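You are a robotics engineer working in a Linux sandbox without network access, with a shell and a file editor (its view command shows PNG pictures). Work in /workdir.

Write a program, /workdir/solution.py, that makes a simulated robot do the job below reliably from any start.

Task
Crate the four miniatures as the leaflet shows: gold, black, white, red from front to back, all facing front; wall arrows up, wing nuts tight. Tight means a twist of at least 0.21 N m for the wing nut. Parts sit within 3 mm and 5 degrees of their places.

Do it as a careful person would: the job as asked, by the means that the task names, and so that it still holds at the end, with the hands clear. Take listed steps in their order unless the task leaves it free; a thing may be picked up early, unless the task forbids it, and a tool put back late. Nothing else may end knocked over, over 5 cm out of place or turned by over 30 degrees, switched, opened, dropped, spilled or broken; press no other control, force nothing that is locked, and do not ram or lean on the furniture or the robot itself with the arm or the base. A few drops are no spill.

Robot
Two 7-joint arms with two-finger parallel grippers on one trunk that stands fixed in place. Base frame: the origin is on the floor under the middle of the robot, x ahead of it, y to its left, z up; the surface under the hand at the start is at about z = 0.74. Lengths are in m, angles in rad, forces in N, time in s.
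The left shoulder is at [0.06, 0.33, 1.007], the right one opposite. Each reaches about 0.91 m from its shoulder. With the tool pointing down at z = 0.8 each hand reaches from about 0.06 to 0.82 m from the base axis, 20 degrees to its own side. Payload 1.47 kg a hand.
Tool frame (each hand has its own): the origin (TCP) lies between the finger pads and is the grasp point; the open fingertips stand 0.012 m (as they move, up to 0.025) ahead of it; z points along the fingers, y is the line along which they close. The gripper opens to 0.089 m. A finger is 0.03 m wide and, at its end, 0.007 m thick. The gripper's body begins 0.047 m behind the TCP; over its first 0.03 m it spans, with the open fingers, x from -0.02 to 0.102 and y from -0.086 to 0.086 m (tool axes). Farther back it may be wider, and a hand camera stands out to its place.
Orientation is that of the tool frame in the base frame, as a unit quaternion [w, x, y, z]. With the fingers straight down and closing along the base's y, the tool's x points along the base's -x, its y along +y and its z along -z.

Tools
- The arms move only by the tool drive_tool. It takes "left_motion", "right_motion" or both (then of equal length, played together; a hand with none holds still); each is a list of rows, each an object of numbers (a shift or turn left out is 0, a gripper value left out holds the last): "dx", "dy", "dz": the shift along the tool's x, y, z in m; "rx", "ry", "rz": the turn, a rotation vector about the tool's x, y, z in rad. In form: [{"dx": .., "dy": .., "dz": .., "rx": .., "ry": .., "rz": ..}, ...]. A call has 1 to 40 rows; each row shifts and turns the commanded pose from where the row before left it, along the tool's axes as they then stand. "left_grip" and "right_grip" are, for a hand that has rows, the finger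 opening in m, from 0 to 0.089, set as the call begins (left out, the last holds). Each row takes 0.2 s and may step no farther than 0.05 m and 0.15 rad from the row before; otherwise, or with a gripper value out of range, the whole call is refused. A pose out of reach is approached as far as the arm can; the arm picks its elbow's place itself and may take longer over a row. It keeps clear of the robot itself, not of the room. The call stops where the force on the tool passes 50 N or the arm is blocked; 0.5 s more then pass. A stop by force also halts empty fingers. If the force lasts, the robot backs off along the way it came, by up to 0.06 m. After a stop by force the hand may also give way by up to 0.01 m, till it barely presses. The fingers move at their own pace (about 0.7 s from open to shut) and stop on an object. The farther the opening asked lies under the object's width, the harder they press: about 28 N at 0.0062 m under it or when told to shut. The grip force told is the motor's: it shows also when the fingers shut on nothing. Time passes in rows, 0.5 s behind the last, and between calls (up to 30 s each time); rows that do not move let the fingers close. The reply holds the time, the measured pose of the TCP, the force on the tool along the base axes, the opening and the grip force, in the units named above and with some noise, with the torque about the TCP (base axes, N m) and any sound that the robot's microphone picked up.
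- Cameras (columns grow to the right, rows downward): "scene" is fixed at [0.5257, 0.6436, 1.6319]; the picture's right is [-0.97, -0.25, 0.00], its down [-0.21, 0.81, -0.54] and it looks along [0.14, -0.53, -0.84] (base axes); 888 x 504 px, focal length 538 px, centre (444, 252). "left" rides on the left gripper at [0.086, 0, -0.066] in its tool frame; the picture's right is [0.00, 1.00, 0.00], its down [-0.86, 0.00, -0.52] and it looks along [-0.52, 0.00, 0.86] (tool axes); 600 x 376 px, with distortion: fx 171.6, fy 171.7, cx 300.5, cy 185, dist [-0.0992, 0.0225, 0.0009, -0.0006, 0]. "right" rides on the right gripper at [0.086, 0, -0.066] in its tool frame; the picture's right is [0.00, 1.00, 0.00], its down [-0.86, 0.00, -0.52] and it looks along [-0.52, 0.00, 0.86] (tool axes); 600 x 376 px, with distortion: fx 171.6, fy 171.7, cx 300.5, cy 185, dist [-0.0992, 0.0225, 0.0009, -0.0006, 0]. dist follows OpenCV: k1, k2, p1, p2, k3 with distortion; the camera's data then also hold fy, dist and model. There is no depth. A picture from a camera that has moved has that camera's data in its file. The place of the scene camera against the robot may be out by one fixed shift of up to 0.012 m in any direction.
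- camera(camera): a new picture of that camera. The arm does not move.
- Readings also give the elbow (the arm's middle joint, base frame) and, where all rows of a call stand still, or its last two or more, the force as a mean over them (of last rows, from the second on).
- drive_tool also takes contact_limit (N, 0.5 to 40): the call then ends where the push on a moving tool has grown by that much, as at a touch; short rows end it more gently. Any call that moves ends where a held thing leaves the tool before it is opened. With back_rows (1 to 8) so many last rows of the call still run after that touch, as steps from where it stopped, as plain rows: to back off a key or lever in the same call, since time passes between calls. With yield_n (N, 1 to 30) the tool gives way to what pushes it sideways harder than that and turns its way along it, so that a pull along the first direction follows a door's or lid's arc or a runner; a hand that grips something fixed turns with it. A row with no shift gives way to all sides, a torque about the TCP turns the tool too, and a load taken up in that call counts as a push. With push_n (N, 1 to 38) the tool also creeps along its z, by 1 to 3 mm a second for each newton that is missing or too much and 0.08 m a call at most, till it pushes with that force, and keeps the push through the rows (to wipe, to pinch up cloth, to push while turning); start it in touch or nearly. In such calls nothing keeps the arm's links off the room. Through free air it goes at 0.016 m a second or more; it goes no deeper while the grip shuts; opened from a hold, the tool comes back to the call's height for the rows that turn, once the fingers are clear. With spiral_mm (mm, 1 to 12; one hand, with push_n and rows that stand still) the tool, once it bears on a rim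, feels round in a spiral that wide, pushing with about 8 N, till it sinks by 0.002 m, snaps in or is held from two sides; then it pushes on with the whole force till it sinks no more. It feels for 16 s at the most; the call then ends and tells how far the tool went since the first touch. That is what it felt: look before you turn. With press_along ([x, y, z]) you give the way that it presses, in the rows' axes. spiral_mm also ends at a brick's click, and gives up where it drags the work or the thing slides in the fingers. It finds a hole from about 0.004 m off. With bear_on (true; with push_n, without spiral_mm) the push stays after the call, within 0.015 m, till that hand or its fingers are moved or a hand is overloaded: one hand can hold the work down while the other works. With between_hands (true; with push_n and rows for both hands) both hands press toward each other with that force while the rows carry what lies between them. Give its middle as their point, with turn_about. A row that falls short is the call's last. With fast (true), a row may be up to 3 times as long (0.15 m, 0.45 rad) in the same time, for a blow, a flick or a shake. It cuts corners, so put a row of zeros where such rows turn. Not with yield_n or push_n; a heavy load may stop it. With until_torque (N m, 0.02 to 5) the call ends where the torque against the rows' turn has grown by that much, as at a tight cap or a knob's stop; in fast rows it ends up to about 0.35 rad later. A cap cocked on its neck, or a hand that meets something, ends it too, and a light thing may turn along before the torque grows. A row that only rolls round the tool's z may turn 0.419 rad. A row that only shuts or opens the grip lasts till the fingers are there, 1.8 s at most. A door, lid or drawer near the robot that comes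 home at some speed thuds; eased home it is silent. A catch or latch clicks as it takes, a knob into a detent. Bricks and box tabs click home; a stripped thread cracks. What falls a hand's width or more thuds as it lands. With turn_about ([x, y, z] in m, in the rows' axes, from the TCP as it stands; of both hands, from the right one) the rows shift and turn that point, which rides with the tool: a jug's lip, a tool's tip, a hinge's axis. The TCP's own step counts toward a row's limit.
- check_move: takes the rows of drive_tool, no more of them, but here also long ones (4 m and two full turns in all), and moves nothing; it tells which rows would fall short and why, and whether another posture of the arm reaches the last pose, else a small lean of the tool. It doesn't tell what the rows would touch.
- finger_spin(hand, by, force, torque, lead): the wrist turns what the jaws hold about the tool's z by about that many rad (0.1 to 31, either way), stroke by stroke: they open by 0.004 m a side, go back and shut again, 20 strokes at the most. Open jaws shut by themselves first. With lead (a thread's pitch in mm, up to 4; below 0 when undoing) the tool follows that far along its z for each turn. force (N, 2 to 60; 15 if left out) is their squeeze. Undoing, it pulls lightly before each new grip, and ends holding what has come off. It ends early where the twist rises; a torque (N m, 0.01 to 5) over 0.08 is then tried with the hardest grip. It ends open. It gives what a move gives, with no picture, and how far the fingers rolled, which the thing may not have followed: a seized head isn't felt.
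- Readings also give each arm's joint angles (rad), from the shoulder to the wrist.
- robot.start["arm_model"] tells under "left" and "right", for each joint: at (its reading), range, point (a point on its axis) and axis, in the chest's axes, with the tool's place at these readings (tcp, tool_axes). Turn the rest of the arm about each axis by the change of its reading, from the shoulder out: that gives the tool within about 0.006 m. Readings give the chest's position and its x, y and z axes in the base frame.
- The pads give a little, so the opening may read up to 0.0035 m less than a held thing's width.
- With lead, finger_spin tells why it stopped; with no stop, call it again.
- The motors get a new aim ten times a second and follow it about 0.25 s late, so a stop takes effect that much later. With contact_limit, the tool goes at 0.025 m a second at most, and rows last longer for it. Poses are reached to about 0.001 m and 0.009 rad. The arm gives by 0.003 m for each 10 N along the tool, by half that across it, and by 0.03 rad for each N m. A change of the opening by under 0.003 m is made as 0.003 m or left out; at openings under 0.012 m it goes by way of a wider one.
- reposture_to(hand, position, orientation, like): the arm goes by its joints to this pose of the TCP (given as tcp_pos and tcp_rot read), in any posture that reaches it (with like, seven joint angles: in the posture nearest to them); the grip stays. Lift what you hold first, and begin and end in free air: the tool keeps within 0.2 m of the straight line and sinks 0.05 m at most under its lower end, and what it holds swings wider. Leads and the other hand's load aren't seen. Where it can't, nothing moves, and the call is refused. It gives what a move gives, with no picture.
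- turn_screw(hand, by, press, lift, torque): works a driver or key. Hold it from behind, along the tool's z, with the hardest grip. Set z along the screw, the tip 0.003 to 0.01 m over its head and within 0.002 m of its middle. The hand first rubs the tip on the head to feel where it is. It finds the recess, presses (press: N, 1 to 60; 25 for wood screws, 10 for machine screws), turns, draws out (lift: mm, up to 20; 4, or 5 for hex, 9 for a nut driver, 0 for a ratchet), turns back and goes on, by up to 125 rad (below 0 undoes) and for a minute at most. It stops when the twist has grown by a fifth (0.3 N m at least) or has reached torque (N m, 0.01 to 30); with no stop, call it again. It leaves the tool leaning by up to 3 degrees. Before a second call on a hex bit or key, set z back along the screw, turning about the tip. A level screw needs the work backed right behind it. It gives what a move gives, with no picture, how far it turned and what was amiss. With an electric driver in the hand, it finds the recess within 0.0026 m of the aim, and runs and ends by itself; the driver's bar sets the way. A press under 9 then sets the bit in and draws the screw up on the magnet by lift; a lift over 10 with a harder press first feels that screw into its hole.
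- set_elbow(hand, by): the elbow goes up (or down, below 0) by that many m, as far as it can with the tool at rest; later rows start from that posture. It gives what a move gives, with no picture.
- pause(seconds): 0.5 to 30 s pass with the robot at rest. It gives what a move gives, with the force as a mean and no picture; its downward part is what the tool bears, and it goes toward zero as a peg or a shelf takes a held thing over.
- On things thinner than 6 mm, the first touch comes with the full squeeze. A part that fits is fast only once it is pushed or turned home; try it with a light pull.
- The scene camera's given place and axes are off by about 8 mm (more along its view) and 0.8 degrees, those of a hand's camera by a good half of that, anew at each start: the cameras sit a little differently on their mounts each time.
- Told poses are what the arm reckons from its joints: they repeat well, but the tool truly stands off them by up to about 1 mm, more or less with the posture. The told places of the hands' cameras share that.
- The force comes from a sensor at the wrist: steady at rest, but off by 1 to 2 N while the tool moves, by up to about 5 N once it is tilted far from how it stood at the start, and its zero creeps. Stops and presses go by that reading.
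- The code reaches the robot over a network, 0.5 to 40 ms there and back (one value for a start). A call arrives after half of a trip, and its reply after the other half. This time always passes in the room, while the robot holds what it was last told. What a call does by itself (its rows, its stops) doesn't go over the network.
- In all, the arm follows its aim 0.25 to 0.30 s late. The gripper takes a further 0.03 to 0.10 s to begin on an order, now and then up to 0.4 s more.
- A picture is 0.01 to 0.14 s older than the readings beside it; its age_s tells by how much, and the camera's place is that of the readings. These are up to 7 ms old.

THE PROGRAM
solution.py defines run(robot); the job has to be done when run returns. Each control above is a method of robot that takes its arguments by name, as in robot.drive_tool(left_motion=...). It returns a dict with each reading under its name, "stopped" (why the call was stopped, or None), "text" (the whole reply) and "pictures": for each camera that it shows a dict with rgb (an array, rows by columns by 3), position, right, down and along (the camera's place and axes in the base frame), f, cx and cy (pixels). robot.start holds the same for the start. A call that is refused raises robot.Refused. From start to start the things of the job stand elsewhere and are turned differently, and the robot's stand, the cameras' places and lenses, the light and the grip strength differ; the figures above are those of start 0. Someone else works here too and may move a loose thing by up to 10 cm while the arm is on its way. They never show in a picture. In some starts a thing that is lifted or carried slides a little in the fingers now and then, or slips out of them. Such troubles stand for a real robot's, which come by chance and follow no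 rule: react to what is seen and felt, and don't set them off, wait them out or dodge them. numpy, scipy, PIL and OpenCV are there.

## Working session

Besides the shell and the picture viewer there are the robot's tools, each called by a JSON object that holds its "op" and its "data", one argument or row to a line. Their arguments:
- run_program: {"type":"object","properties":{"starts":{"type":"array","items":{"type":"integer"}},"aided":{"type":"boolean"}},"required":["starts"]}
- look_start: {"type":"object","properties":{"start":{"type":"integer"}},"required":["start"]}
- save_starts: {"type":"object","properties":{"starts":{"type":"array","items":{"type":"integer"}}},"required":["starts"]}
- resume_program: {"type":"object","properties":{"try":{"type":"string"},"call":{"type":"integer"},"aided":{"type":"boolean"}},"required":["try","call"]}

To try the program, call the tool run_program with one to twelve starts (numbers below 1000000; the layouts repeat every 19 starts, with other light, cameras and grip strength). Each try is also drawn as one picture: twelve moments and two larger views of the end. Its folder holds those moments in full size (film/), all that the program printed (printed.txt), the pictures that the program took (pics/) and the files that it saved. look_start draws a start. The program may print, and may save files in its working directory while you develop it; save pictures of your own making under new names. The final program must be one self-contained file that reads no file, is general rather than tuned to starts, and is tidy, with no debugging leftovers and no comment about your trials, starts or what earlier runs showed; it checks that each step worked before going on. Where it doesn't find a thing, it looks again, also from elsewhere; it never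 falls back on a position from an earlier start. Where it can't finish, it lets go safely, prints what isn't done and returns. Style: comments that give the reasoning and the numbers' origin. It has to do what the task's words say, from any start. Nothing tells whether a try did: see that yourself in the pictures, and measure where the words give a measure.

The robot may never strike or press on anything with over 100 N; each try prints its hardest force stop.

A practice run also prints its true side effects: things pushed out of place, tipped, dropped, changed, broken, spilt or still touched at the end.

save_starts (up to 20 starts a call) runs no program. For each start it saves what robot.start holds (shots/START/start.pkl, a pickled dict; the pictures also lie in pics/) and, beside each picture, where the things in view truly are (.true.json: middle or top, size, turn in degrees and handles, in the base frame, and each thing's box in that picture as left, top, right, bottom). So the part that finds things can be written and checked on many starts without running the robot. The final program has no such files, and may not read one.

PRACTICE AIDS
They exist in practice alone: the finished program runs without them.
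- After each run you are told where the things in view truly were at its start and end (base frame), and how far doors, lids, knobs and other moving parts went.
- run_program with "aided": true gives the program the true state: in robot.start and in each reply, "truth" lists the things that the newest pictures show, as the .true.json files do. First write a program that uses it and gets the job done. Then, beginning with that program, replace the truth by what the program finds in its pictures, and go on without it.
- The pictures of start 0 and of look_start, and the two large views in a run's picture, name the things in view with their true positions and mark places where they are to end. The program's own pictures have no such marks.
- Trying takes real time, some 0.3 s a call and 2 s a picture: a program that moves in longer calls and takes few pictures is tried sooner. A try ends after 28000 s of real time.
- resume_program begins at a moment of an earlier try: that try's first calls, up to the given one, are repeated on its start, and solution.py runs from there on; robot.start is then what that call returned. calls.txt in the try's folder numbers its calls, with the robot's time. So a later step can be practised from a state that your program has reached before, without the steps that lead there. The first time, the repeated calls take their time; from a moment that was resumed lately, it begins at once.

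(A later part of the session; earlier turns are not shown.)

```bash
cd /workdir && cat src/50_find.py
```

```text
# ------------------------------------------------------------------ finding things

# A colour is told by three logarithms against the mat's colour in the same camera, which takes
# out light and colour cast: green, red over green, blue over green.  Middle and spread of each:
COLOURS = {
    "mat": ((-0.05, 0.0, 0.0), (0.35, 0.05, 0.05)),
    "bench": ((-0.05, 0.43, -0.24), (0.25, 0.06, 0.06)),
    "wood": ((0.38, 0.34, -0.17), (0.22, 0.06, 0.06)),
    "black comb": ((-0.6, 0.21, 0.18), (0.3, 0.06, 0.06)),
    "blue comb": ((0.15, -0.19, 0.42), (0.45, 0.08, 0.09)),
    "batten": ((-0.4, 0.46, -0.03), (0.3, 0.08, 0.08)),
    "paper": ((0.7, 0.22, 0.08), (0.25, 0.06, 0.08)),
    "gold": ((0.2, 0.45, -0.8), (0.5, 0.12, 0.25)),
    "red": ((-0.4, 1.0, 0.09), (0.5, 0.3, 0.1)),
}


def features(view):
    red, green, blue = np.log((cv2.GaussianBlur(view.rgb, (0, 0), 0.7) + 3) / np.float32(view.mount.colour + 3)).transpose(2, 0, 1)
    return np.array([green, red - green, blue - green])


def likeness(view, *names):
    """For each pixel, how likely it has one of these colours rather than another."""
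    if view.likely is None:
        seen = features(view).transpose(1, 2, 0)
        scores = {name: np.exp(-0.5 * (((seen - np.float32(middle)) / np.float32(spread)) ** 2).sum(-1))
                  for name, (middle, spread) in COLOURS.items()}
        total = sum(scores.values()) + 0.003        # the rest is "none of them"
        view.likely = {name: score / total for name, score in scores.items()}
    return sum(view.likely[name] for name in names)


class Chart:
    """A level grid, in which several pictures are laid over each other.
    What the known things or the fingers cover is left out."""

    def __init__(self, frame, xs, ys, cell, views, known=()):
        self.frame, self.cell, self.views = frame, cell, views
        self.xs, self.ys = np.arange(*xs, cell), np.arange(*ys, cell)
        self.grid = np.stack(np.meshgrid(self.xs, self.ys, [0.0], indexing="ij"), -1)[:, :, 0]
        self.bare = [np.float32(~view.covered(known)) for view in views]

    def draw(self, layers, height):
        """The mean of each view's layers at that height, near views counting most, and where any shows it."""
        total, weights = 0.0, 1e-9
        for view, bare in zip(self.views, self.bare):
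            points = apply(inverse(view.camera) @ self.frame @ shift(z=height), self.grid)
            pixels = view.project(points)
            weight = view.inside(pixels) * view.colours(pixels, bare) / np.linalg.norm(points, axis=-1) ** 3
            total = total + weight * np.array([view.colours(pixels, np.float32(a)) for a in layers(view)])
            weights = weights + weight
        return *np.float32(total / weights), np.float32(weights > 1)

    def oddness(self, height):
        """How far each cell's colour is from its surroundings (0 to 1), and where it is shown.
        The board's rim and the wood's grain run along the chart's axes, so a median along
        one of them keeps these and loses only small things.  Shade counts little."""
        *layers, shown = self.draw(features, height)
        layers, distances = np.array(layers), []
        for axis in (1, 2):
            index = np.arange(layers.shape[axis])
            copies = [layers.take(index + round(k * 0.009 / self.cell), axis, mode="clip") for k in range(-4, 5)]
            distances.append((((layers - np.median(copies, axis=0)).T / (0.4, 0.07, 0.07)).T ** 2).sum(0))
        distance = np.min(distances, axis=0)
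        return np.float32(distance / (distance + 1)), shown

    def mean(self, values, shown, kernel, doubt=0.15):
        """The values' mean under the kernel; it shrinks where little of the kernel is shown."""
        kernel = np.float32(kernel / kernel.sum())
        total, count = (cv2.filter2D(a, -1, kernel, borderType=cv2.BORDER_CONSTANT) for a in (values * shown, shown))
        return total / (count * (1 - doubt) + doubt)

    def rectangles(self, inner, outer, shown, size, yaws, allowed, count, border=8 * MM):
        """The best places, as (score, pose), for a rectangle that is inner within and outer round it."""
        half = int((np.hypot(*size) / 2 + 1.5 * border) / self.cell) + 2
        x, y = np.mgrid[-half:half + 1, -half:half + 1] * self.cell
        scores = []
        for yaw in yaws:
            outside = np.maximum(np.abs(x * np.cos(yaw) + y * np.sin(yaw)) - size[0] / 2,
                                 np.abs(y * np.cos(yaw) - x * np.sin(yaw)) - size[1] / 2)
            scores.append(self.mean(inner, shown, outside < 0)
                          * self.mean(outer, shown, (outside > self.cell) & (outside < self.cell + border)))
        best, yaws, found = np.max(scores, axis=0) * allowed, yaws[np.argmax(scores, axis=0)], []
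        for _ in range(count):
            row, column = np.unravel_index(best.argmax(), best.shape)
            place = flat(self.xs[row], self.ys[column], 0, yaws[row, column])
            found.append((best[row, column], self.frame @ place))
            best[(np.abs(apply(inverse(place), self.grid)[..., :2]) < 0.8 * np.array(size)).all(-1)] = 0
        return found


def find_board(views, height):
    """The green mat with wood round it, somewhere ahead where both arms can work.  Colour cast moves
    red over green by less than the 0.4 that lies between the two, so this needs no reference colour."""
    def layers(view):
        redness = np.log((view.rgb[..., 0] + 3) / (view.rgb[..., 1] + 3))
        return redness < 0.06, redness > 0.15

    chart = Chart(shift(z=height), (0.05, 1.0), (-0.8, 0.8), 5 * MM, views)
    (score, place), = chart.rectangles(*chart.draw(layers, 0), 2 * MM * np.array(MAT), np.arange(-20, 21, 2) * DEG,
                                       np.abs(chart.ys) < 0.25, 1, 20 * MM)
    # Parts cover about half of the mat, so the board scores 0.35 to 0.5.
    return place if score > 0.25 else None


def mat_colour(views, board):
    spots = apply(board.pose, [(x * MM, y * MM, 0) for x in range(-150, 150, 10) for y in range(-410, 410, 10)])
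    seen = np.vstack([v.colours(p)[v.inside(p)] for v in views for p in [v.pixels(spots)]])
    return np.median(seen[(seen[:, 1] > 0.96 * seen[:, 0]) & (seen[:, 1] > seen[:, 2]) & (seen[:, 1] > 30)], axis=0)


GROUND = ("mat", "bench", "wood")
PAINT = {"black comb": ("black comb",), "blue comb": ("blue comb",), "batten": ("batten",),
         "lid": ("wood",), "crate": ("wood",), "wall": ("wood",)}
# The rolls about its length in which each kind of part can come to rest, in degrees.
RESTS = {"black comb": (0, 90, -90, 180), "blue comb": (0, 90, -90, 180), "batten": (0, 90),
         "lid": (0,), "crate": (0,), "nut": (0, 90, -90, 180)}


def resting(kind, roll):
    """A part's pose over the middle of the spot on which it rests, and its size as it lies."""
    rolled = turn(x=roll * DEG)
    corners = apply(rolled, SHAPES[kind].corners)
    low, high = corners.min(0), corners.max(0)
    return shift(*-(low + high)[:2] / 2, -low[2]) @ rolled, high - low


def nearest_views(views, point, count=3):
    showing = [v for v in views if v.inside(v.pixels(point), 25) and not v.covered([])[tuple(np.int32(v.pixels(point))[::-1])]]
    return sorted(showing, key=lambda v: np.linalg.norm(v.camera[:3, 3] - point))[:count]


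def agreement(thing, views, things):
    """How much of a part's outline has its colour, less what has it just outside."""
    inside, outside = [], []
    for view in views:
        body, bare = view.outline(thing), ~view.covered([t for t in things if t is not thing and t.kind != "board"])
        like = 1 - likeness(view, *GROUND) if thing.kind == "nut" else likeness(view, *PAINT[thing.kind])
        inside.append(like[body & bare])
        outside.append(like[view.outline(thing, grow=4) & ~view.outline(thing, grow=1) & bare])
    inside, outside = np.concatenate(inside), np.concatenate(outside)
    return inside.sum() / (len(inside) + 20) - outside.sum() / (len(outside) + 20)


def overhangs(thing, board):
    corners = apply(inverse(board.pose) @ thing.pose, thing.shape.corners)
    return (np.abs(corners[:, :2]) / MM - MAT).max() > BOARD_RIM


def slack_at_rest(thing, board):
    """How far a fit may move a part that lies about.  On the board it lies level;
    over the board's edge it may be rolled or lie lower."""
    sunk, rolled = (0.004, 0.1) if overhangs(thing, board) else (0.0007, 0.005)
    upright = np.abs(thing.pose[2, :3]) > 0.7
    return np.r_[np.where(upright, sunk, 0.004), np.where(upright, 0.05, [rolled, rolled / 3, rolled / 3])]


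def bed(thing, board):
    """A fit leaves a part up to 1 mm in or over the board; this lays it level on it."""
    if thing.kind != "nut" and not overhangs(thing, board):
        up = thing.pose[:3, :3].T @ board.pose[:3, 2]
        middle = shift(*thing.shape.bounds.mean(0))
        pose = thing.pose @ middle @ turn(*np.cross(np.round(up), up)) @ inverse(middle)
        thing.pose = shift(z=-apply(inverse(board.pose) @ pose, thing.shape.corners)[:, 2].min()) @ pose


def settle(kind, place, views, board, things):
    """Tries each way in which a part may lie at this place.  Returns the best as (score, thing)."""
    tries, odds = [], []
    for roll, spin in itertools.product(RESTS[kind], (0, 90) if kind in ("lid", "crate") else (0,)):
        thing = Thing(kind, place @ turn(z=spin * DEG) @ resting(kind, roll)[0])
        tries.append(thing)
        if overhangs(thing, board) and kind not in ("lid", "crate"):
            # With one side on the bench, 9 mm lower, it is rolled by about 20 degrees.
            tries += [Thing(kind, place @ shift(z=-6 * MM) @ resting(kind, roll + 18 * side)[0]) for side in SIDES]
        odds += [0.85 if roll else 1.0] * (len(tries) - len(odds))      # in doubt, it is right side up
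    scores = [fit(views, [t], {t: slack_at_rest(t, board)}, things, (7, 4, 2))[0][0] * agreement(t, views, things) * odd
              for t, odd in zip(tries, odds)]
    if DEBUG: print(kind,np.round(scores,2),[int(np.degrees(np.arccos(t.pose[2,2]))) for t in tries])
    return max(scores), tries[np.argmax(scores)]


def search(kind, chart, board, things, allowed, count):
    """The likeliest parts of a kind in a chart, best first.  The colour gives places;
    the model's edges then tell the exact pose, and which side is up."""
    height = {"lid": LID_THICK, "crate": FLOOR}.get(kind, SHAPES[kind].bounds[1, 2] / MM * 0.7) * MM
    inner, shown = chart.draw(lambda view: [likeness(view, *PAINT[kind])], height)
    places = chart.rectangles(inner, 1 - inner, shown, resting(kind, 0)[1][:2], np.arange(0, 180, 5) * DEG,
                              allowed, count + 1)
    found = []
    for score, place in places:
        if score > 0.15 and len(found) < count:
            # True parts score 0.3 to 0.85, patches of like colour up to 0.2.
            score, thing = settle(kind, place, nearest_views(chart.views, place[:3, 3], 4), board, things)
            found += [thing] * int(score > 0.25)
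    return found


def settle_nut(place, views, board, things):
    """The nut near a place, as (score, thing).  It is bright metal that mirrors the mat, so it is told
    by being unlike its surroundings: each way it may lie is drawn as each camera would see it on the
    ground, and the best matches are fitted by their edges."""
    x, y, _ = apply(inverse(board.pose), place[:3, 3])
    outside = max(abs(x) / MM - MAT[0], abs(y) / MM - MAT[1]) - BOARD_RIM
    ground = board.pose @ shift(x, y, -np.clip(outside / 2, 0, BOARD_THICK) * MM)
    maps = []
    for view in views:
        odd, shown = Chart(ground, (-0.05, 0.0505), (-0.05, 0.0505), MM, [view], things).oddness(0)
        maps.append((odd - 0.45) * shown)

    def match(pose):
        """The score for each shift by up to 12 mm."""
        total = 0
        for view, odd in zip(views, maps):
            eye, mask = apply(inverse(ground), view.camera[:3, 3]), np.zeros((77, 77), np.uint8)
            for solid in SHAPES["nut"].solids:
                rays = apply(pose, solid.corners) - eye
                cells = (eye - rays * eye[2] / rays[:, 2:])[:, 1::-1] / MM + 38
                cv2.fillConvexPoly(mask, cv2.convexHull(np.int32(cells * 16)), 1, shift=4)
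            total = total + cv2.matchTemplate(odd, np.float32(mask), cv2.TM_CCORR)
        return total / len(views)

    tries = []
    for roll, yaws in ((0, range(0, 180, 15)), (90, range(0, 360, 15)), (180, range(0, 180, 15))):
        rest, matches = resting("nut", roll)[0], []
        for yaw in yaws:
            scores = match(turn(z=yaw * DEG) @ rest)
            row, column = np.unravel_index(scores.argmax(), scores.shape)
            matches.append((scores.max(), flat((row - 12) * MM, (column - 12) * MM, 0, yaw * DEG) @ rest))
        for _, pose in sorted(matches, key=lambda m: -m[0])[:2 if roll < 180 else 1]:
            nut = Thing("nut", ground @ pose)
            slack = slack_at_rest(nut, board) * [0.5, 0.5, 0.5, 3, 3, 3]
            slack[3:] = slack[3:].clip(0.1 if roll else 0, None)        # lying, it rocks on its round body
            (support, _), = fit(views, [nut], {nut: slack}, things, (3, 2, 2))
            cover = match(inverse(ground) @ nut.pose)[12, 12]
            tries.append((support ** 2 * max(cover, 0) ** 0.5 / 10, nut))
            if DEBUG: print('   ',roll,'%.2f %.0f'%(support,cover),end='')
    if DEBUG: print()
    return max(tries, key=lambda t: t[0])


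def search_nuts(chart, board, things, allowed, count):
    odd, shown = chart.oddness(4 * MM)
    cells = apply(chart.frame @ shift(z=6 * MM), chart.grid).reshape(-1, 3)
    bare = np.all([t.shape.clearance(apply(inverse(t.pose), cells), 0.01) > 5 * MM for t in things], axis=0).reshape(odd.shape)
    found = []
    for score, place in chart.rectangles(odd, 1 - odd, shown * bare, (0.02, 0.02), np.zeros(1), allowed & bare, count + 5):
        if score > 0.25 and all(gap(place, nut.pose)[0] > 0.018 for _, nut in found):
            others = things + [nut for score, nut in found if score > 0.2]
            found.append(settle_nut(place, nearest_views(chart.views, place[:3, 3]), board, others))
    return sorted(found, key=lambda f: -f[0])


def bench_edges(views, board):
    """Where the bench ends in front of the board and on its right, there at the room's wall (board's frame)."""
    chart = Chart(board.pose, (-0.4, 0.15), (-0.9, 0.4), 4 * MM, views)
    wood, shown = chart.draw(lambda view: [likeness(view, "bench", "wood")], -BOARD_THICK * MM)
    edges = []
    for axis, (places, across) in enumerate(((chart.xs, chart.ys), (chart.ys, chart.xs))):
        beside = np.abs(across) < MAT[1 - axis] * MM
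        seen, wooden = (a.compress(beside, 1 - axis).sum(1 - axis) for a in (shown, wood * shown))
        ended = (wooden < 0.25 * seen) & (places < -(MAT[axis] + BOARD_RIM + 20) * MM)
        edges.append(places[ended].max(initial=places[0]))
    return edges


def face_colour(thing, views, things, xs, ys, zs, normal):
    """The median colour features of a patch (mm) on a part's face, or None if no picture shows it."""
    spots, seen = np.array(list(itertools.product(xs, ys, zs))) * MM, np.zeros((0, 3))
    for view in views:
        pose = view.to_camera(thing)
        points = apply(pose, spots)
        pixels = view.project(points)
        # At a glancing angle the patch would be only a few pixels deep.
        facing = -points @ pose[:3, :3] @ normal / (points ** 2).sum(1) > 1.2
        good = facing & view.inside(pixels) & ~view.hidden(points, [t for t in things if t is not thing])
        if good.any():
            seen = np.vstack([seen, view.colours(pixels[good], features(view).transpose(1, 2, 0))])
    return np.median(seen, axis=0) if len(seen) >= len(spots) / 2 else None


def frame_colour(frame, views, things):
    """Gold lacks blue, red lacks green; black and white differ by brightness alone."""
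    seen = face_colour(frame, views, things, range(-55, 56, 10), (-2, 0, 2), (FRAME_HEIGHT,), (0, 0, 1))
    if seen is None:
        return None
    green, red, blue = seen
    return "gold" if blue < -0.35 else "red" if red > 0.6 else "white" if green > 0.2 else "black"


def faces_forward(frame, views, things):
    """Whether the picture is on the model's -y side: its sky is grey or blue, the back is brown."""
    votes = []
    for side in SIDES:
        seen = face_colour(frame, views, things, range(-40, 41, 10), (5 * side,), (56, 62, 68), (0, side, 0))
        if seen is not None:
            votes.append(side * (seen[1] - seen[2] - 0.42))
    if DEBUG: print('  facing',np.array(votes))
    return sum(votes) > 0 if votes else None


def arrows_up(wall, views, things):
    """The arrows stand on a red bar 35 mm over the wall's lower edge; the same spot under the upper edge is bare."""
    for side in SIDES:
        low, high = (face_colour(wall, views, things, (-4, 0, 4), (2.5 * side,), zs, (0, side, 0))
                     for zs in ((34, 35, 36), (76, 77, 78)))
        if DEBUG and low is not None and high is not None: print('  arrows',low[1]-high[1])
        if low is not None and high is not None and abs(low[1] - high[1]) > 0.08:
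            return low[1] > high[1]
    return None


def rack_places(kind, board):
    y = FRAME_RACK_Y if kind == "miniature" else WALL_RACK_Y
    return [board.pose @ flat(x * MM, y * MM, 0, -np.pi / 2) for x in RACK_X]


# A part in a rack is held across, leans a little, and can slide along.
IN_RACK = (0.01, 0.001, 0.0007, 0.01, 0.003, 0.005)
DEBUG=0
```

```bash
cd /workdir && cat src/60_plan.py src/70_job.py
```

```text
# ------------------------------------------------------------------ planning

Hold = collections.namedtuple("Hold", "pose width cost")        # the tool in the part's frame
Way = collections.namedtuple("Way", "poses angles opening cost")  # from a grasp up into free air
Move = collections.namedtuple("Move", "arm hold source goal target")

# Where the fingers take each kind of part, in mm: its width, the heights of the fingertips over
# its underside, and the places along it; best first.  Tips stay 1.5 mm or more over what it rests on.
GRIPS = {
    "black comb": (26, (9, 13), (0, 32, -32)),
    "blue comb": (26, (16.5,), (0, 32, -32)),
    "miniature": (13, (72, 78), (0, 25, -25)),
    "wall": (5, (95,), (0, 25, -25)),
    "lid": (20, (8,), (0, 20, -20)),
    "batten": (18, (2.5,), (0, 30, -30, 62, -62)),
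    "nut": (2.5, (NUT_BODY + 0.7,), (0,)),
}
FINGER = 15.0       # half a finger's width, mm


def hold_at(tips, yaw, lean, width, cost):
    """The hold that has the middle of the fingertips' edge at this point (mm)."""
    pose = pointing_down(np.array(tips) * MM, yaw, lean * DEG) @ shift(z=-tip_reach(width * MM))
    return Hold(pose, width * MM, cost)


@functools.lru_cache(maxsize=None)
def holds(kind):
    """The ways to hold a part, best first.  A lean along the part brings far and near places into reach."""
    width, heights, places = GRIPS[kind]
    found = []
    for yaw, lean, height, along in itertools.product((0, np.pi), range(-40, 70, 10), heights, places):
        # With a lean, one corner of the tip is the lowest; it keeps that height.  A nut's round body
        # lies under the tip's middle, not under the corner.
        rise = (6.5 if kind == "nut" else FINGER) * abs(np.sin(lean * DEG))
        if kind != "nut" or abs(lean) <= 30:
            found.append(hold_at((along, 0, height + rise), yaw, lean, width,
                                 (lean / 20) ** 2 + abs(along) / 12 + heights.index(height) - lean / 400))
    # To stand a part up that lies on its side, the fingers close along it and come in aslant.
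    for side, camera, slant in itertools.product(SIDES, SIDES, (30, 35, 45, 55, 70, 90)):
        sine, cosine = np.sin(slant * DEG), np.cos(slant * DEG)
        if kind == "black comb" and slant < 60:     # the middle tooth; one corner over the ground, one over the back
            y, z, width = FINGER * cosine - 11.5, FINGER * sine + COMB_BACK + 1.5, 18
        elif kind == "nut":     # the wing tips (at z = 16), as deep in the pad's corner as the ground allows
            deep = 5.3 / (sine + cosine)
            aside = FINGER - deep if slant < 90 else 0
            y, z, width = aside * cosine - deep * sine, 16 - aside * sine - deep * cosine, 32
        else:
            continue
        found.append(hold_at((0, side * y, z), side * camera * np.pi / 2, -camera * slant, width, 6 + slant / 15))
    return sorted(found, key=lambda hold: hold.cost)


class Room:
    """What is known to stand where, and ways for the arms through it."""

    ROOMY = 0.025       # kept on swings, whose exact path the robot chooses
    CLOSE = 0.0008      # kept by the fingers on straight moves

    def __init__(self, arms):
        self.arms, self.things, self.fixtures = arms, [], []
        arms[0].other, arms[1].other = arms[::-1]

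    def furnish(self, board, front, right):
        """The bench, the wall on its right, the shelves (from 1.45 m) and the leaflet.  That stands anywhere
        behind the board and leans back by more than 30 degrees, so a wedge along the board is kept free."""
        back, top = MAT[0] + BOARD_RIM + 5, (1.45 - board.pose[2, 3]) / MM
        solids = (box((front / MM, 900), (-900, 900), (-60, -BOARD_THICK), drawn=False),
                  box((-1200, 900), (right / MM - 100, right / MM), (-300, 900), drawn=False),
                  box((-900, 900), (-900, 900), (top, top + 100), drawn=False),
                  slab(((back, -BOARD_THICK), (back + 190, 300), (900, 300), (900, -BOARD_THICK)), (-300, 700), drawn=False))
        self.fixtures = [Thing("fixture", board.pose, Shape([solid])) for solid in solids]

    def near(self, low, high, skip):
        """The standing things whose bounds reach into a box."""
        return [t for t in self.things + self.fixtures if t.hand is None and t not in skip
                and (t.extent[0] < high).all() and (t.extent[1] > low).all()]

    def clearance(self, movers, skip=(), far=ROOMY):
        """How near the (shape, pose) pairs come to anything, up to far."""
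        for shape, pose in movers:
            skin = apply(pose, shape.skin)
            for thing in self.near(skin.min(0) - far, skin.max(0) + far, skip):
                far = min(far, thing.shape.clearance(apply(inverse(thing.pose), skin), far).min(),
                          shape.clearance(apply(inverse(pose) @ thing.pose, thing.shape.skin), far).min())
                if far <= 0:
                    return far
        return far

    def link_clearance(self, arm, angles, theirs):
        """How near an arm's links come to the room and to the balls round the other arm."""
        balls, least = arm.linkage.bulges(angles), self.ROOMY
        for thing in self.near(balls[:, :3].min(0) - 0.1, balls[:, :3].max(0) + 0.1, ()):
            least = min(least, (thing.shape.clearance(apply(inverse(thing.pose), balls[:, :3])) - balls[:, 3]).min())
        mine = arm.hull(angles)
        return min(least, (np.linalg.norm(mine[:, None, :3] - theirs[:, :3], axis=2) - mine[:, 3:] - theirs[:, 3]).min())

    def posture(self, arm, tool, near=None):
        """Joint angles for a tool pose with the links clear and the other arm parked, or None.
        Folded back farther than 1.2 rad at the shoulder, the robot refuses to swing."""
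        angles = arm.linkage.solve(tool, near)
        clear = angles is not None and angles[1] > -1.2 and self.link_clearance(arm, angles, arm.other.parked_hull) > 0.012
        return angles if clear else None

    def way(self, arm, part, pose, hold):
        """The way by which an arm lifts a part from this pose (or brings it there), or None."""
        tool = pose @ hold.pose
        angles = self.posture(arm, tool)
        if angles is None:
            return None
        # Under 12 mm the fingers would go by way of a wider opening.
        for cost, opening in enumerate(np.maximum(hold.width + np.array([0.014, 0.009, 0.005]), 0.013)):
            gripper = gripper_shape(opening)
            if all(self.clearance([(gripper, shift(z=z) @ tool)], [part], 0.003) > self.CLOSE for z in (0, 0.015)):
                break
        else:
            return None
        # Better an arm on its own side, with the wrist's roll far from its stops.
        cost = 0.4 * cost + 15 * max(-tool[1, 3] * arm.side - 0.12, 0) + 0.3 * max(abs(angles[6]) - 2.4, 0)
        poses, carried, free = [tool], inverse(hold.pose), None
        inward = unit((arm.linkage.shoulder - tool[:3, 3]) * (1, 1, 0))
        while len(poses) < 20:
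            # Straight up while that is in reach; then, once the part is free, up and toward the shoulder.
            for step in (np.array([0, 0, 0.02]), 0.02 * inward + (0, 0, 0.01)):
                tool = shift(*step) @ poses[-1]
                movers = [(gripper, tool), (part.shape, tool @ carried)]
                higher = self.posture(arm, tool, angles)
                if higher is not None and self.clearance(movers[:1 + step[:2].any()], [part], 0.005) > (
                        0.004 if step[:2].any() else self.CLOSE):
                    cost += 0.15 * step[:2].any()
                    break
            else:
                return free
            poses, angles = poses + [tool], higher
            if tool[2, 3] - poses[0][2, 3] > 0.075 and self.clearance(movers, [part]) >= self.ROOMY:
                free = Way(poses, angles, opening, cost)
                low = np.vstack([apply(at, shape.corners) for shape, at in movers]).min(0)
                if not self.near(np.r_[tool[:2, 3] - 0.13, low[2] - self.ROOMY], tool[:3, 3] + 0.13, [part] + self.fixtures):
                    break
        return free

    def best_move(self, part, pose, goals):
        """The cheapest way for one arm to take a part from this pose to one of the goals, or None."""
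        best, least = None, np.inf
        for hold in holds(part.kind):
            if hold.cost >= least:
                break
            for arm in self.arms:
                tools = [at @ hold.pose for at in goals]
                if not arm.linkage.may_reach(pose @ hold.pose) or not any(map(arm.linkage.may_reach, tools)):
                    continue
                source = self.way(arm, part, pose, hold)
                for goal in goals if source else ():
                    target = self.way(arm, part, goal, hold)
                    if target:
                        cost = hold.cost + source.cost + target.cost + 0.1 * np.abs(source.angles - target.angles).max()
                        if cost < least and self.joins(arm, part, hold, source, target):
                            best, least = Move(arm, hold, source, goal, target), cost
                        if len(goals) > 4:
                            break
            least -= 0.05 if best else 0        # a fair move ends the search soon
        return best

    def joins(self, arm, part, hold, source, target):
        """Whether there are routes to the one way, and with the part from there to the other."""
        empty, theirs = [(gripper_shape(source.opening), np.eye(4))], arm.other.parked_hull
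        loaded = empty + [(part.shape, inverse(hold.pose))]
        return (self.route(arm, arm.park, source.angles, empty, theirs)
                and self.route(arm, source.angles, target.angles, loaded, theirs, [part]))

    def route(self, arm, start, goal, carried, theirs, skip=()):
        """Postures that lead from start to goal with room all round, or None.  carried lists the
        (shape, pose) pairs on the tool.  Raising the shoulder gives the detours."""
        def room(angles):
            tool = arm.linkage.forward(angles)[0]
            return min(self.clearance([(shape, tool @ pose) for shape, pose in carried], skip),
                       self.link_clearance(arm, angles, theirs) + 0.008)

        def free(a, b):
            count = int(np.abs((b - a) * (12, 12, 8, 10, 6, 6, 4)).max()) + 1
            return all(room(a + (b - a) * (k + 1) / count) > needed for k in range(count))

        needed, raised = min(0.018, 0.8 * room(start), 0.8 * room(goal)), -np.eye(7)[1]
        options = [[]] + [vias for up in (0.15, -0.1, 0.3, 0.5) for vias in (
            [(start + goal) / 2 + up * raised], [start + up * raised], [goal + up * raised],
            [start + up * raised, goal + up * raised])] + [[arm.park], [start + 0.3 * raised, arm.park, goal + 0.3 * raised]]
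        for vias in options:
            if all(via[1] > -1.25 for via in vias) and all(map(free, [start] + vias, vias + [goal])):
                return vias + [goal]
        return None

    def camera_posture(self, arm, point, distance, yaw):
        """A posture from which the camera looks down at a point, about as asked; or None."""
        for farther, aside, lean in itertools.product((1, 1.15, 1.35), (0, 25, -25, 55, -55), (20, 5, 35, -10, 50)):
            tool = pointing_down((0, 0, 0), yaw + aside * DEG, lean * DEG)
            camera = tool @ TOLD_MOUNT
            tool[:3, 3] = point - camera[:3, 3] - farther * distance * camera[:3, 2]
            angles = self.posture(arm, tool)
            if angles is not None and self.clearance([(gripper_shape(arm.opening), tool)]) >= self.ROOMY:
                return angles
        return None

    def watch_postures(self, arm, point, theirs):
        """Postures, nearest first, from which the camera sees a point from the front corner on the arm's own
        side.  The hand stands upright enough to fit in there; the point lies toward the wide picture's side."""
        for distance, bearing, mirror in itertools.product((0.17, 0.2, 0.24, 0.28, 0.33), (50, 65, 35, 80), SIDES):
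            yaw = np.pi - arm.side * bearing * DEG
            away = turn(z=yaw)[:3, 0]
            tool = turn(*30 * DEG * np.cross((0, 0, 1), away)) @ pointing_down((0, 0, 0), yaw + mirror * np.pi / 2, 20 * DEG)
            tool[:3, 3] = point + distance * (away + (0, 0, 0.55)) - (tool @ TOLD_MOUNT)[:3, 3]
            angles = self.posture(arm, tool)
            if (angles is not None and self.link_clearance(arm, angles, theirs) > 0.02
                    and self.clearance([(gripper_shape(arm.opening), tool)]) >= self.ROOMY):
                yield angles


# ------------------------------------------------------------------ the cell: moving about and looking

class Trouble(Exception):
    """A step did not work out."""


LOOSE_PARTS = {"lid": 1, "blue comb": 2, "black comb": 2, "batten": 2, "nut": 4}
# How far fits may move a camera's mount, and the board or the crate; both stand level.
MOUNT_SLACK = (0.005, 0.005, 0.005, 0.01, 0.01, 0.01)
LEVEL = (0.004, 0.004, 0.003, 0.002, 0.002, 0.02)


def note(*a): pass


class Cell:
    """The arms, and what they have found on the bench."""

    def __init__(self, robot):
        self.robot = robot
        self.arms = self.left, self.right = [Arm(robot, hand) for hand in ("left", "right")]
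        self.room = Room(self.arms)
        self.things = self.room.things
        self.board = self.crate = self.edges = None

    def parts(self, kind, placed=False):
        return [t for t in self.things if t.kind == kind and (t.seat is not None) == placed]

    def swing(self, arm, angles):
        """Takes an arm to a posture past the other one as it stands.  False if it didn't get there."""
        carried = [(gripper_shape(arm.opening), np.eye(4))] + ([(arm.held.shape, arm.held.pose)] if arm.held else [])
        route = self.room.route(arm, arm.angles, angles, carried, arm.other.hull(arm.other.angles))
        if not route:
            return False
        arrived = all(map(arm.swing, route))
        arm.parked = arrived and angles is arm.park
        return arrived

    def go(self, arm, angles):
        """Takes an arm to a posture, with the other one parked."""
        if angles is not arm.park and not arm.other.parked:
            self.go(arm.other, arm.other.park)
        for _ in range(3):
            if self.swing(arm, angles):
                return
            note('go failed', arm.hand, arm.angles, angles, arm.reply['stopped'])
            arm.parked = False
            arm.move(shift(z=0.04) @ arm.pose, contact_limit=10)
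        raise Trouble(f"the {arm.hand} arm found no way")

    def look_at(self, arm, point, distance, yaw):
        """A list with one picture of a point, or with none if the arm can't look there."""
        angles = self.room.camera_posture(arm, np.array(point), distance, yaw * DEG)
        if angles is None:
            return []
        self.go(arm, angles)
        return [arm.look()]

    def scan(self, arm, spots, distance):
        """Pictures of (x, y, yaw) spots on the board."""
        return [view for x, y, yaw in spots
                for view in self.look_at(arm, apply(self.board.pose, (x, y, 0)), distance, yaw)]

    def place_board(self, views):
        pose = find_board(views, 0.74 + BOARD_THICK * MM)
        if pose is not None:
            self.board = Thing("board", pose)
            for arm in self.arms:
                arm.mount.colour = mat_colour([v for v in views if v.hand == arm.hand], self.board)
            self.edges = bench_edges(views, self.board)
            self.room.furnish(self.board, *self.edges)
        return pose is not None

    def chart(self, views, cell, around=None):
        """A chart of the bench, or of 0.25 m of it round a point, and where on it something can lie."""
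        xs, ys = (self.edges[0] - 0.05, 0.27), (self.edges[1], 0.47)
        if around is not None:
            xs, ys = (np.clip(np.add(at, (-0.25, 0.25)), *limits)
                      for at, limits in zip(apply(inverse(self.board.pose), around), (xs, ys)))
        known = [t for t in self.things if t is not self.board and t.hand is None]
        chart = Chart(self.board.pose, xs, ys, cell, views, known)
        return chart, known, (chart.xs[:, None] > self.edges[0] + 0.005) & (chart.xs[:, None] < 0.2) & (chart.ys > self.edges[1] + 0.02)

    def find(self, kind, views, count, around=None):
        """Up to that many parts of a kind that are not known yet."""
        chart, known, allowed = self.chart(views, 2 * MM if kind == "nut" else 3 * MM, around)
        if kind == "nut":
            return [nut for score, nut in search_nuts(chart, self.board, known, allowed, count)[:count] if score > 0.18]
        return search(kind, chart, self.board, known + [self.board], allowed, count)

    def survey(self):
        """Finds the board, calibrates the cameras on it and on the crate, and finds all parts."""
        views = [arm.view(self.robot.start["pictures"][arm.hand]) for arm in self.arms]
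        if not self.place_board(views):
            for arm in self.arms:
                arm.swing(arm.park)
                views.append(arm.look())
            if not self.place_board(views):
                raise Trouble("the board is not in sight")
        # Until the parts are known, all over the board counts as taken up to the studs' height.
        self.things.append(Thing("fixture", self.board.pose, Shape([box((-200, 200), (-500, 430), (0, 140), drawn=False)])))
        views += self.scan(self.right, [(0, -0.25, 0)], 0.42) + self.scan(self.left, [(0, 0.25, 0)], 0.42)
        self.place_board(views)
        racked = [Thing(kind, pose) for kind in ("miniature", "wall") for pose in rack_places(kind, self.board)]
        self.things[:] = [self.board] + racked
        self.crate = self.spot_crate(views)
        self.things.append(self.crate)
        views += self.scan(self.left, [(0.04, 0.27, 0), (-0.06, 0.27, 0)], 0.32)
        middle = apply(self.crate.pose, (0, 0, 0.06))
        for arm, yaws in ((self.left, (70, 0, -100)), (self.right, (100, 0, -70))):
            views += [view for yaw in yaws for view in self.look_at(arm, middle - (0.04, 0, 0), 0.26, yaw)]
        self.calibrate(views[2:])
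        views += self.scan(self.right, [(-0.09, -0.16, 0), (0.08, -0.2, 20), (0.06, -0.4, 20), (-0.09, -0.4, 0)], 0.28)
        self.sort_racks(racked, views[2:])
        self.find_loose(views[2:], LOOSE_PARTS)
        self.refine(views[2:])

    def spot_crate(self, views):
        """The crate's floor is a wooden square like the lid, but lies nearer the board's middle."""
        chart, _, allowed = self.chart(views, 4 * MM)
        wood, shown = chart.draw(lambda view: [likeness(view, "wood", "bench")], FLOOR * MM)
        (score, place), = chart.rectangles(wood, 1 - wood, shown, (0.176, 0.176), np.arange(-20, 21, 4) * DEG,
                                           (np.abs(chart.xs[:, None]) < 0.1) & (np.abs(chart.ys) < 0.12), 1)
        note('crate', score, as_six(inverse(self.board.pose) @ place) * 1000)
        if score < 0.15:
            raise Trouble("the crate is not in sight")
        return Thing("crate", place)

    def calibrate(self, views):
        """The mounts are up to 20 mm off.  Crate and board bring them close; only then are the fingers,
        which lie so near that they shift by many pixels, found where the model has them."""
        free = {self.crate: LEVEL, self.board: LEVEL, **{arm.mount: MOUNT_SLACK for arm in self.arms}}
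        known = [self.crate, self.board]
        for targets, reaches in ((known, (14, 9, 5, 3)), (known + [v.gripper for v in views], (8, 5, 3, 2))):
            support = fit(views, targets, free, self.things, reaches)
        note('calibrated', np.round([s[0] for s in support], 2), [as_six(inverse(TOLD_MOUNT) @ a.mount.pose) * 1000 for a in self.arms])
        if min(support[0][0], support[1][0]) < 0.5:
            raise Trouble("the cameras could not be calibrated")
        self.edges = bench_edges(views, self.board)
        self.room.furnish(self.board, *self.edges)

    def sort_racks(self, racked, views):
        places = [pose for kind in ("miniature", "wall") for pose in rack_places(kind, self.board)]
        for part, part.pose in zip(racked, places):
            near = nearest_views(views, part.middle, 4)
            support = fit(near, [part], {part: IN_RACK}, self.things)[0][0]
            if part.kind == "miniature":
                part.colour = frame_colour(part, near, self.things)
            note(part.kind, part.colour, round(support, 2))

    def find_loose(self, views, counts):
        """Finds the parts that lie about; for any that are missing, it looks again from elsewhere."""
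        for spots in ([], [(-0.14, -0.05, 40), (-0.14, -0.3, -40), (0.1, -0.3, 50), (0, -0.48, -30)], [(-0.14, 0.15, 0), (0, 0.3, 40)]):
            for x, y, yaw in spots:
                views = views + self.scan(self.right if y < 0 else self.left, [(x, y, yaw)], 0.25)
            missing = {kind: count - sum(t.kind == kind for t in self.things) for kind, count in counts.items()}
            for kind, count in missing.items():
                found = self.find(kind, views, count) if count else []
                self.things += found
                missing[kind] -= len(found)
            note('missing', missing)
            if not any(missing.values()):
                return

    def refine(self, views):
        """All parts and both mounts together: the more is seen from different places, the better the mounts."""
        parts = [t for t in self.things if t.kind in GRIPS and t.kind != "nut"]
        free = {t: IN_RACK if t.kind in ("miniature", "wall") else slack_at_rest(t, self.board) for t in parts}
        free.update({self.crate: LEVEL, self.board: LEVEL, **{arm.mount: MOUNT_SLACK for arm in self.arms}})
        fit(views, parts + [self.crate, self.board] + [v.gripper for v in views], free, self.things, (3, 2))
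        for thing in parts + [self.crate]:
            bed(thing, self.board)
        note('refined', [as_six(inverse(TOLD_MOUNT) @ a.mount.pose) * 1000 for a in self.arms])
```

```bash
cd /workdir && cat src/x_dev.py src/x10.py src/x11.py t17.py t15.py; cat runs/016_start3/log.txt
```

```text
# ---- dev only
import pickle,time,os,traceback
np.set_printoptions(precision=2,suppress=True,linewidth=200)
_T0=time.process_time(); _CELL=[None]; VIEWS=[]
def note(*a):
    c=_CELL[0]; t=max(x.reply['time'] for x in c.arms) if c else 0
    with open('log.txt','a') as f: print('%6.1f cpu%5.1f'%(t,time.process_time()-_T0),*a,file=f)
_view=Arm.view
def _v(self,picture):
    v=_view(self,picture); v.n=len(VIEWS); c=_CELL[0]
    e=dict(tag='',h=self.hand,rgb=v.rgb.astype(np.uint8),tool=v.tool,focal=v.focal,centre=v.centre,lens=v.lens,opening=self.opening,time=self.reply['time'])
    VIEWS.append(e); os.makedirs('views',exist_ok=True); pickle.dump(e,open('views/%03d.pkl'%v.n,'wb')); return v
Arm.view=_v
def state(c): return dict(things=[dict(kind=t.kind,pose=t.pose,hand=t.hand,colour=t.colour,seat=t.seat) for t in c.things],mounts={a.hand:(a.mount.pose,a.mount.colour) for a in c.arms},edges=c.edges,offsets={a.hand:a.offset for a in c.arms},n=len(VIEWS))
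def save(c,name): pickle.dump(state(c),open(name+'.pkl','wb'))
def restore(c,path):
    s=pickle.load(open(path,'rb')); c.things[:]=[]
    for d in s['things']:
        t=Thing(d['kind'],d['pose']); t.hand,t.colour,t.seat=d['hand'],d['colour'],d['seat']; c.things.append(t)
    c.board,c.crate=[[t for t in c.things if t.kind==k][0] for k in('board','crate')]
    c.edges=s['edges']; c.room.furnish(c.board,*c.edges)
    for a in c.arms:
        a.mount.pose,a.mount.colour=s['mounts'][a.hand]; a.offset=s['offsets'][a.hand]; a.aim=a.pose
        a.held=next((t for t in c.things if t.hand==a.hand),None)
def run(robot):
    c=Packer(robot); _CELL[0]=c
    try:
        c.survey(); save(c,'survey')
        for k,step in enumerate(LEAFLET[:-4]):
            if k==8: pull=c.make_room()
            if k==9 and pull: c.drag(c.parts('wall',True)[0],(-pull,0,0))
            c.install(*step); save(c,'step%d'%k); note('SAVED',k)
        for a in c.arms: c.go(a,a.park)
    except Exception: note(traceback.format_exc())
    save(c,'end')
def closeups(c,nut):
    views=[]
    arm=c.right if nut.middle[1]<0.1 else c.left
    for yaw in (0,70,-70):
        views+=c.look_at(arm,nut.middle,0.15,yaw)
    others=[t for t in c.things if t is not nut and t is not c.board]
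    score,found=settle_nut(shift(*nut.middle),views,c.board,others)
    note('closeup',score,nut.pose[:3,3]*1e3,'->',found.pose[:3,3]*1e3,found.pose[:3,0],found.pose[:3,2],[v.n for v in views])
    nut.pose=found.pose
def rd(arm,tag=''):
    note(tag,'z %.2f'%(arm.pose[2,3]*1e3),'xy',arm.pose[:2,3]*1e3,'F',arm.read('contact_force'),'M',np.round(arm.read('moment'),3).tolist(),'w %.1f'%(arm.opening*1e3),'q7 %.2f q3 %.2f'%(arm.angles[6],arm.angles[2]),str(arm.reply['stopped'])[:70])
def run(robot):
    c=Packer(robot); _CELL[0]=c
    try:
        restore(c,'/workdir/runs/015_start3/end.pkl')
        for n in c.parts('nut'): note(n.pose[:3,3]*1e3,n.pose[:3,2])
        part=max(c.parts('nut'),key=lambda n:n.pose[2,2]); closeups(c,part)
        kind,_,seat=LEAFLET[-4]
        move=c.room.best_move(part,part.pose,[c.crate.pose@s for s in c.variants(kind,seat)])
        note('MOVE',move.arm.hand,move.hold.cost,move.target.angles)
        seat=inverse(c.crate.pose)@move.goal; arm,way=move.arm,move.target; entry=ENTRY['nut']*MM
        c.pick(part,move); c.go(arm,way.angles); c.watch(arm,way,apply(move.goal,(0,0,entry)))
        aim=lambda: c.crate.pose@seat@inverse(part.pose)
        c.measure(part,c.observe(arm))
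        arm.move(shift(z=entry+8*MM)@aim(),step=.015); c.measure(part,c.observe(arm))
        arm.move(shift(z=entry+3*MM)@aim()); c.measure(part,c.observe(arm))
        save(c,'hover'); note('seat z of tool',aim()[:3,3]*1e3)
        tool=arm.centre(shift(z=entry+2*MM)@aim())@aim(); rd(arm,'centred')
        for h in np.arange(entry+MM,0,-MM):
            arm.move(shift(z=h)@tool,step=MM); rd(arm,'h %.1f'%(h*1e3))
            if arm.read('contact_force')[2]>4: break
        c.measure(part,c.observe(arm))
    except Exception: note(traceback.format_exc())
    save(c,'end')
# show views of a run: python t17.py RUNDIR n[:x0,y0,x1,y1] ...
from dev import *
d=sys.argv[1]; ims=[]
for n in sys.argv[2:]:
    n,*b=n.split(':'); e=pickle.load(open('%s/views/%03d.pkl'%(d,int(n)),'rb')); im=bgr(e['rgb'])
    if b: x0,y0,x1,y1=map(int,b[0].split(',')); im=cv2.resize(im[y0:y1,x0:x1],None,fx=600/(x1-x0),fy=600/(x1-x0),interpolation=cv2.INTER_CUBIC)
    ims.append(im)
sheet(ims,2,'v/a.png',1,[a.split(':')[0] for a in sys.argv[2:]])
# offline planning test
from t14 import *
exec(open('src/x_dev.py').read().replace("with open('log.txt','a') as f: print(","print(").replace(",file=f)",")").replace("Arm.view=_v",""))
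import dev; dev.note=lambda *a: print(*a)
def cell(i,path):
    r=R(); r.start=pickle.load(open('shots/%d/start.pkl'%i,'rb')); c=Packer(r); restore(c,path); return c
class Dry(Packer):
    def pick(s,p,m): s.m=m
    def set_down(s,p,m): p.pose=m.goal
    def insert(s,p,m,seat):
        a=m.arm; a.held=p; p.hand=a.hand; p.pose=inverse(m.hold.pose)
        low=a.linkage.solve(m.target.poses[0],m.target.angles); th=np.vstack([a.hull(m.target.angles),a.hull(low)]); pt=apply(m.goal,(0,0,ENTRY[p.kind]*MM))
        for q in itertools.islice(s.room.watch_postures(a.other,pt,th),4):
            r=s.room.route(a.other,a.other.park,q,[(gripper_shape(.04),np.eye(4))],a.hull(m.target.angles))
            if r: break
        else: print('   NO WATCH')
        a.held=p.hand=None; p.seat=shift(z=-WALL_DROP*MM*(p.kind=='wall'))@seat; s.carry_along()
    def drag(s,p,o):
        m=s.room.best_move(p,p.pose,[shift(*o)@p.pose]); print('   drag',m and (m.arm.hand,m.hold.cost,m.source.opening,len(m.source.poses),len(m.target.poses))); s.crate.pose=shift(*o)@s.crate.pose; s.carry_along()
if __name__=='__main__':
  for i in map(int,sys.argv[1:]):
    c=cell(i,'runs/012_start%d/survey.pkl'%i); c.__class__=Dry; print('layout',i)
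    for t in c.things:
        if t.kind in GRIPS or t.kind=='crate': bed(t,c.board)
    for k,step in enumerate(LEAFLET[:-4]):
        try:
            if k==8: pull=c.make_room()
            if k==9 and pull: c.drag(c.parts('wall',True)[0],(-pull,0,0))
            c.install(*step)
        except Exception as e: print('  FAIL',step[0],traceback.format_exc()[-300:])
 851.0 cpu  0.5 [ 396.23 -487.15  746.33] [-0.92 -0.4   0.01]
 851.0 cpu  0.5 [ 439.39 -470.62  746.27] [-0.99 -0.15 -0.02]
 851.0 cpu  0.5 [ 369.48 -385.74  755.  ] [-0.8  -0.6   0.03]
 851.0 cpu  0.5 [ 327.54 -320.59  747.65] [-0.    0.01  1.  ]
 863.4 cpu  1.1 closeup 0.44092427736011874 [ 327.54 -320.59  747.65] -> [ 326.92 -320.51  748.52] [ 1.   -0.02  0.  ] [-0.    0.01  1.  ] [0, 1, 2]
 863.4 cpu  1.1 MOVE right 0.0 [ 0.6  -0.21  0.    2.13 -0.    1.21  0.6 ]
 869.1 cpu  1.2    confirm 0.70 150 [-0.05 -0.35  0.01  0.74 -0.08 19.51] views [3]
 874.4 cpu  1.2    down [ 0.51 -0.24 -0.06 -1.63 -1.38  1.13] [0.6 0.5 0. ] None q3 -0.00
 875.4 cpu  1.2    shut 2.8 [0.6 0.2 2.1] 25.5
 884.8 cpu  1.2    watch True [-0.14  0.08  0.03]
 884.8 cpu  1.5    crate 0.74 442 1 [ 0.52  0.14 -0.13  0.15 -0.59  0.92] views [4, 5]
 884.8 cpu  1.7     nut 0.69 52 [ -0.19  -0.01   1.72  -0.04 -17.27  -0.18]
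 887.8 cpu  1.9    crate 0.74 428 1 [-0.41 -0.55 -0.16  0.16 -0.29 -2.72] views [6, 7]
 887.8 cpu  2.1     nut 0.70 72 [ -2.27   0.01   4.54  -0.11 -23.03   0.09]
 889.3 cpu  2.3    crate 0.75 428 1 [ 0.57 -0.66  0.1  -0.07 -0.2  -0.58] views [8, 9]
 889.3 cpu  2.5     nut 0.67 55 [-1.9  -0.    2.72  0.05 -3.   -0.13]
 889.3 cpu  2.5 seat z of tool [405.79 -96.56 934.67]
 895.5 cpu  2.5 centred z 949.17 xy [406.09 -96.58] F [0.2 0.2 0.1] M [-0.02, 0.02, -0.01] w 2.8 q7 0.59 q3 0.04 None
 896.9 cpu  2.5 h 13.5 z 948.27 xy [405.79 -96.78] F [0.1 0.4 0.1] M [-0.04, 0.02, -0.01] w 2.8 q7 0.59 q3 0.04 None
 898.2 cpu  2.5 h 12.5 z 947.27 xy [404.99 -96.68] F [0.3 0.1 0.1] M [-0.01, 0.05, -0.01] w 2.8 q7 0.59 q3 0.04 None
 899.6 cpu  2.5 h 11.5 z 946.07 xy [405.09 -96.78] F [0.3 0.3 0.1] M [-0.03, 0.05, -0.01] w 2.8 q7 0.59 q3 0.04 None
 900.9 cpu  2.5 h 10.5 z 944.97 xy [405.19 -96.58] F [ 0.5  0.3 -0.1] M [-0.03, 0.07, -0.01] w 2.8 q7 0.59 q3 0.04 None
 902.1 cpu  2.5 h 9.5 z 943.87 xy [404.89 -96.98] F [0.3 0.4 0.1] M [-0.05, 0.04, -0.02] w 2.8 q7 0.59 q3 0.04 None
 903.5 cpu  2.5 h 8.5 z 942.97 xy [405.19 -96.48] F [ 0.1  0.9 -0.3] M [-0.02, 0.02, -0.01] w 2.8 q7 0.59 q3 0.04 None
 904.8 cpu  2.5 h 7.5 z 941.77 xy [404.89 -96.28] F [-0.3  1.1 -0.2] M [-0.02, 0.01, -0.01] w 2.8 q7 0.59 q3 0.04 None
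 906.2 cpu  2.5 h 6.5 z 941.77 xy [404.89 -96.28] F [-0.5  0.2  2.2] M [-0.04, 0.03, -0.01] w 2.8 q7 0.60 q3 0.04 None
 907.5 cpu  2.5 h 5.5 z 941.77 xy [404.89 -96.28] F [-1.5 -0.3  4.1] M [-0.06, 0.04, -0.01] w 2.8 q7 0.60 q3 0.04 None
 907.5 cpu  2.7    crate 0.77 413 1 [-0.24 -0.61  0.39 -0.16  0.43  2.55] views [10, 11]
 907.5 cpu  2.9     nut 0.71 57 [-4.51  0.02  2.13 -0.11 38.28  0.16]
```

```bash
cd /workdir && python t17.py runs/016_start3 8:200,150,400,276 9 10:200,150,400,276 11 && ls runs/016_start3 && tail -5 runs/016_start3/calls.txt
```

```text
calls.txt
end.pkl
film
film.png
hover.pkl
log.txt
pics
printed.txt
solution.py
views
572 904.8 s drive_tool
573 906.2 s drive_tool
574 907.5 s drive_tool
575 907.5 s camera
576 907.5 s camera
```

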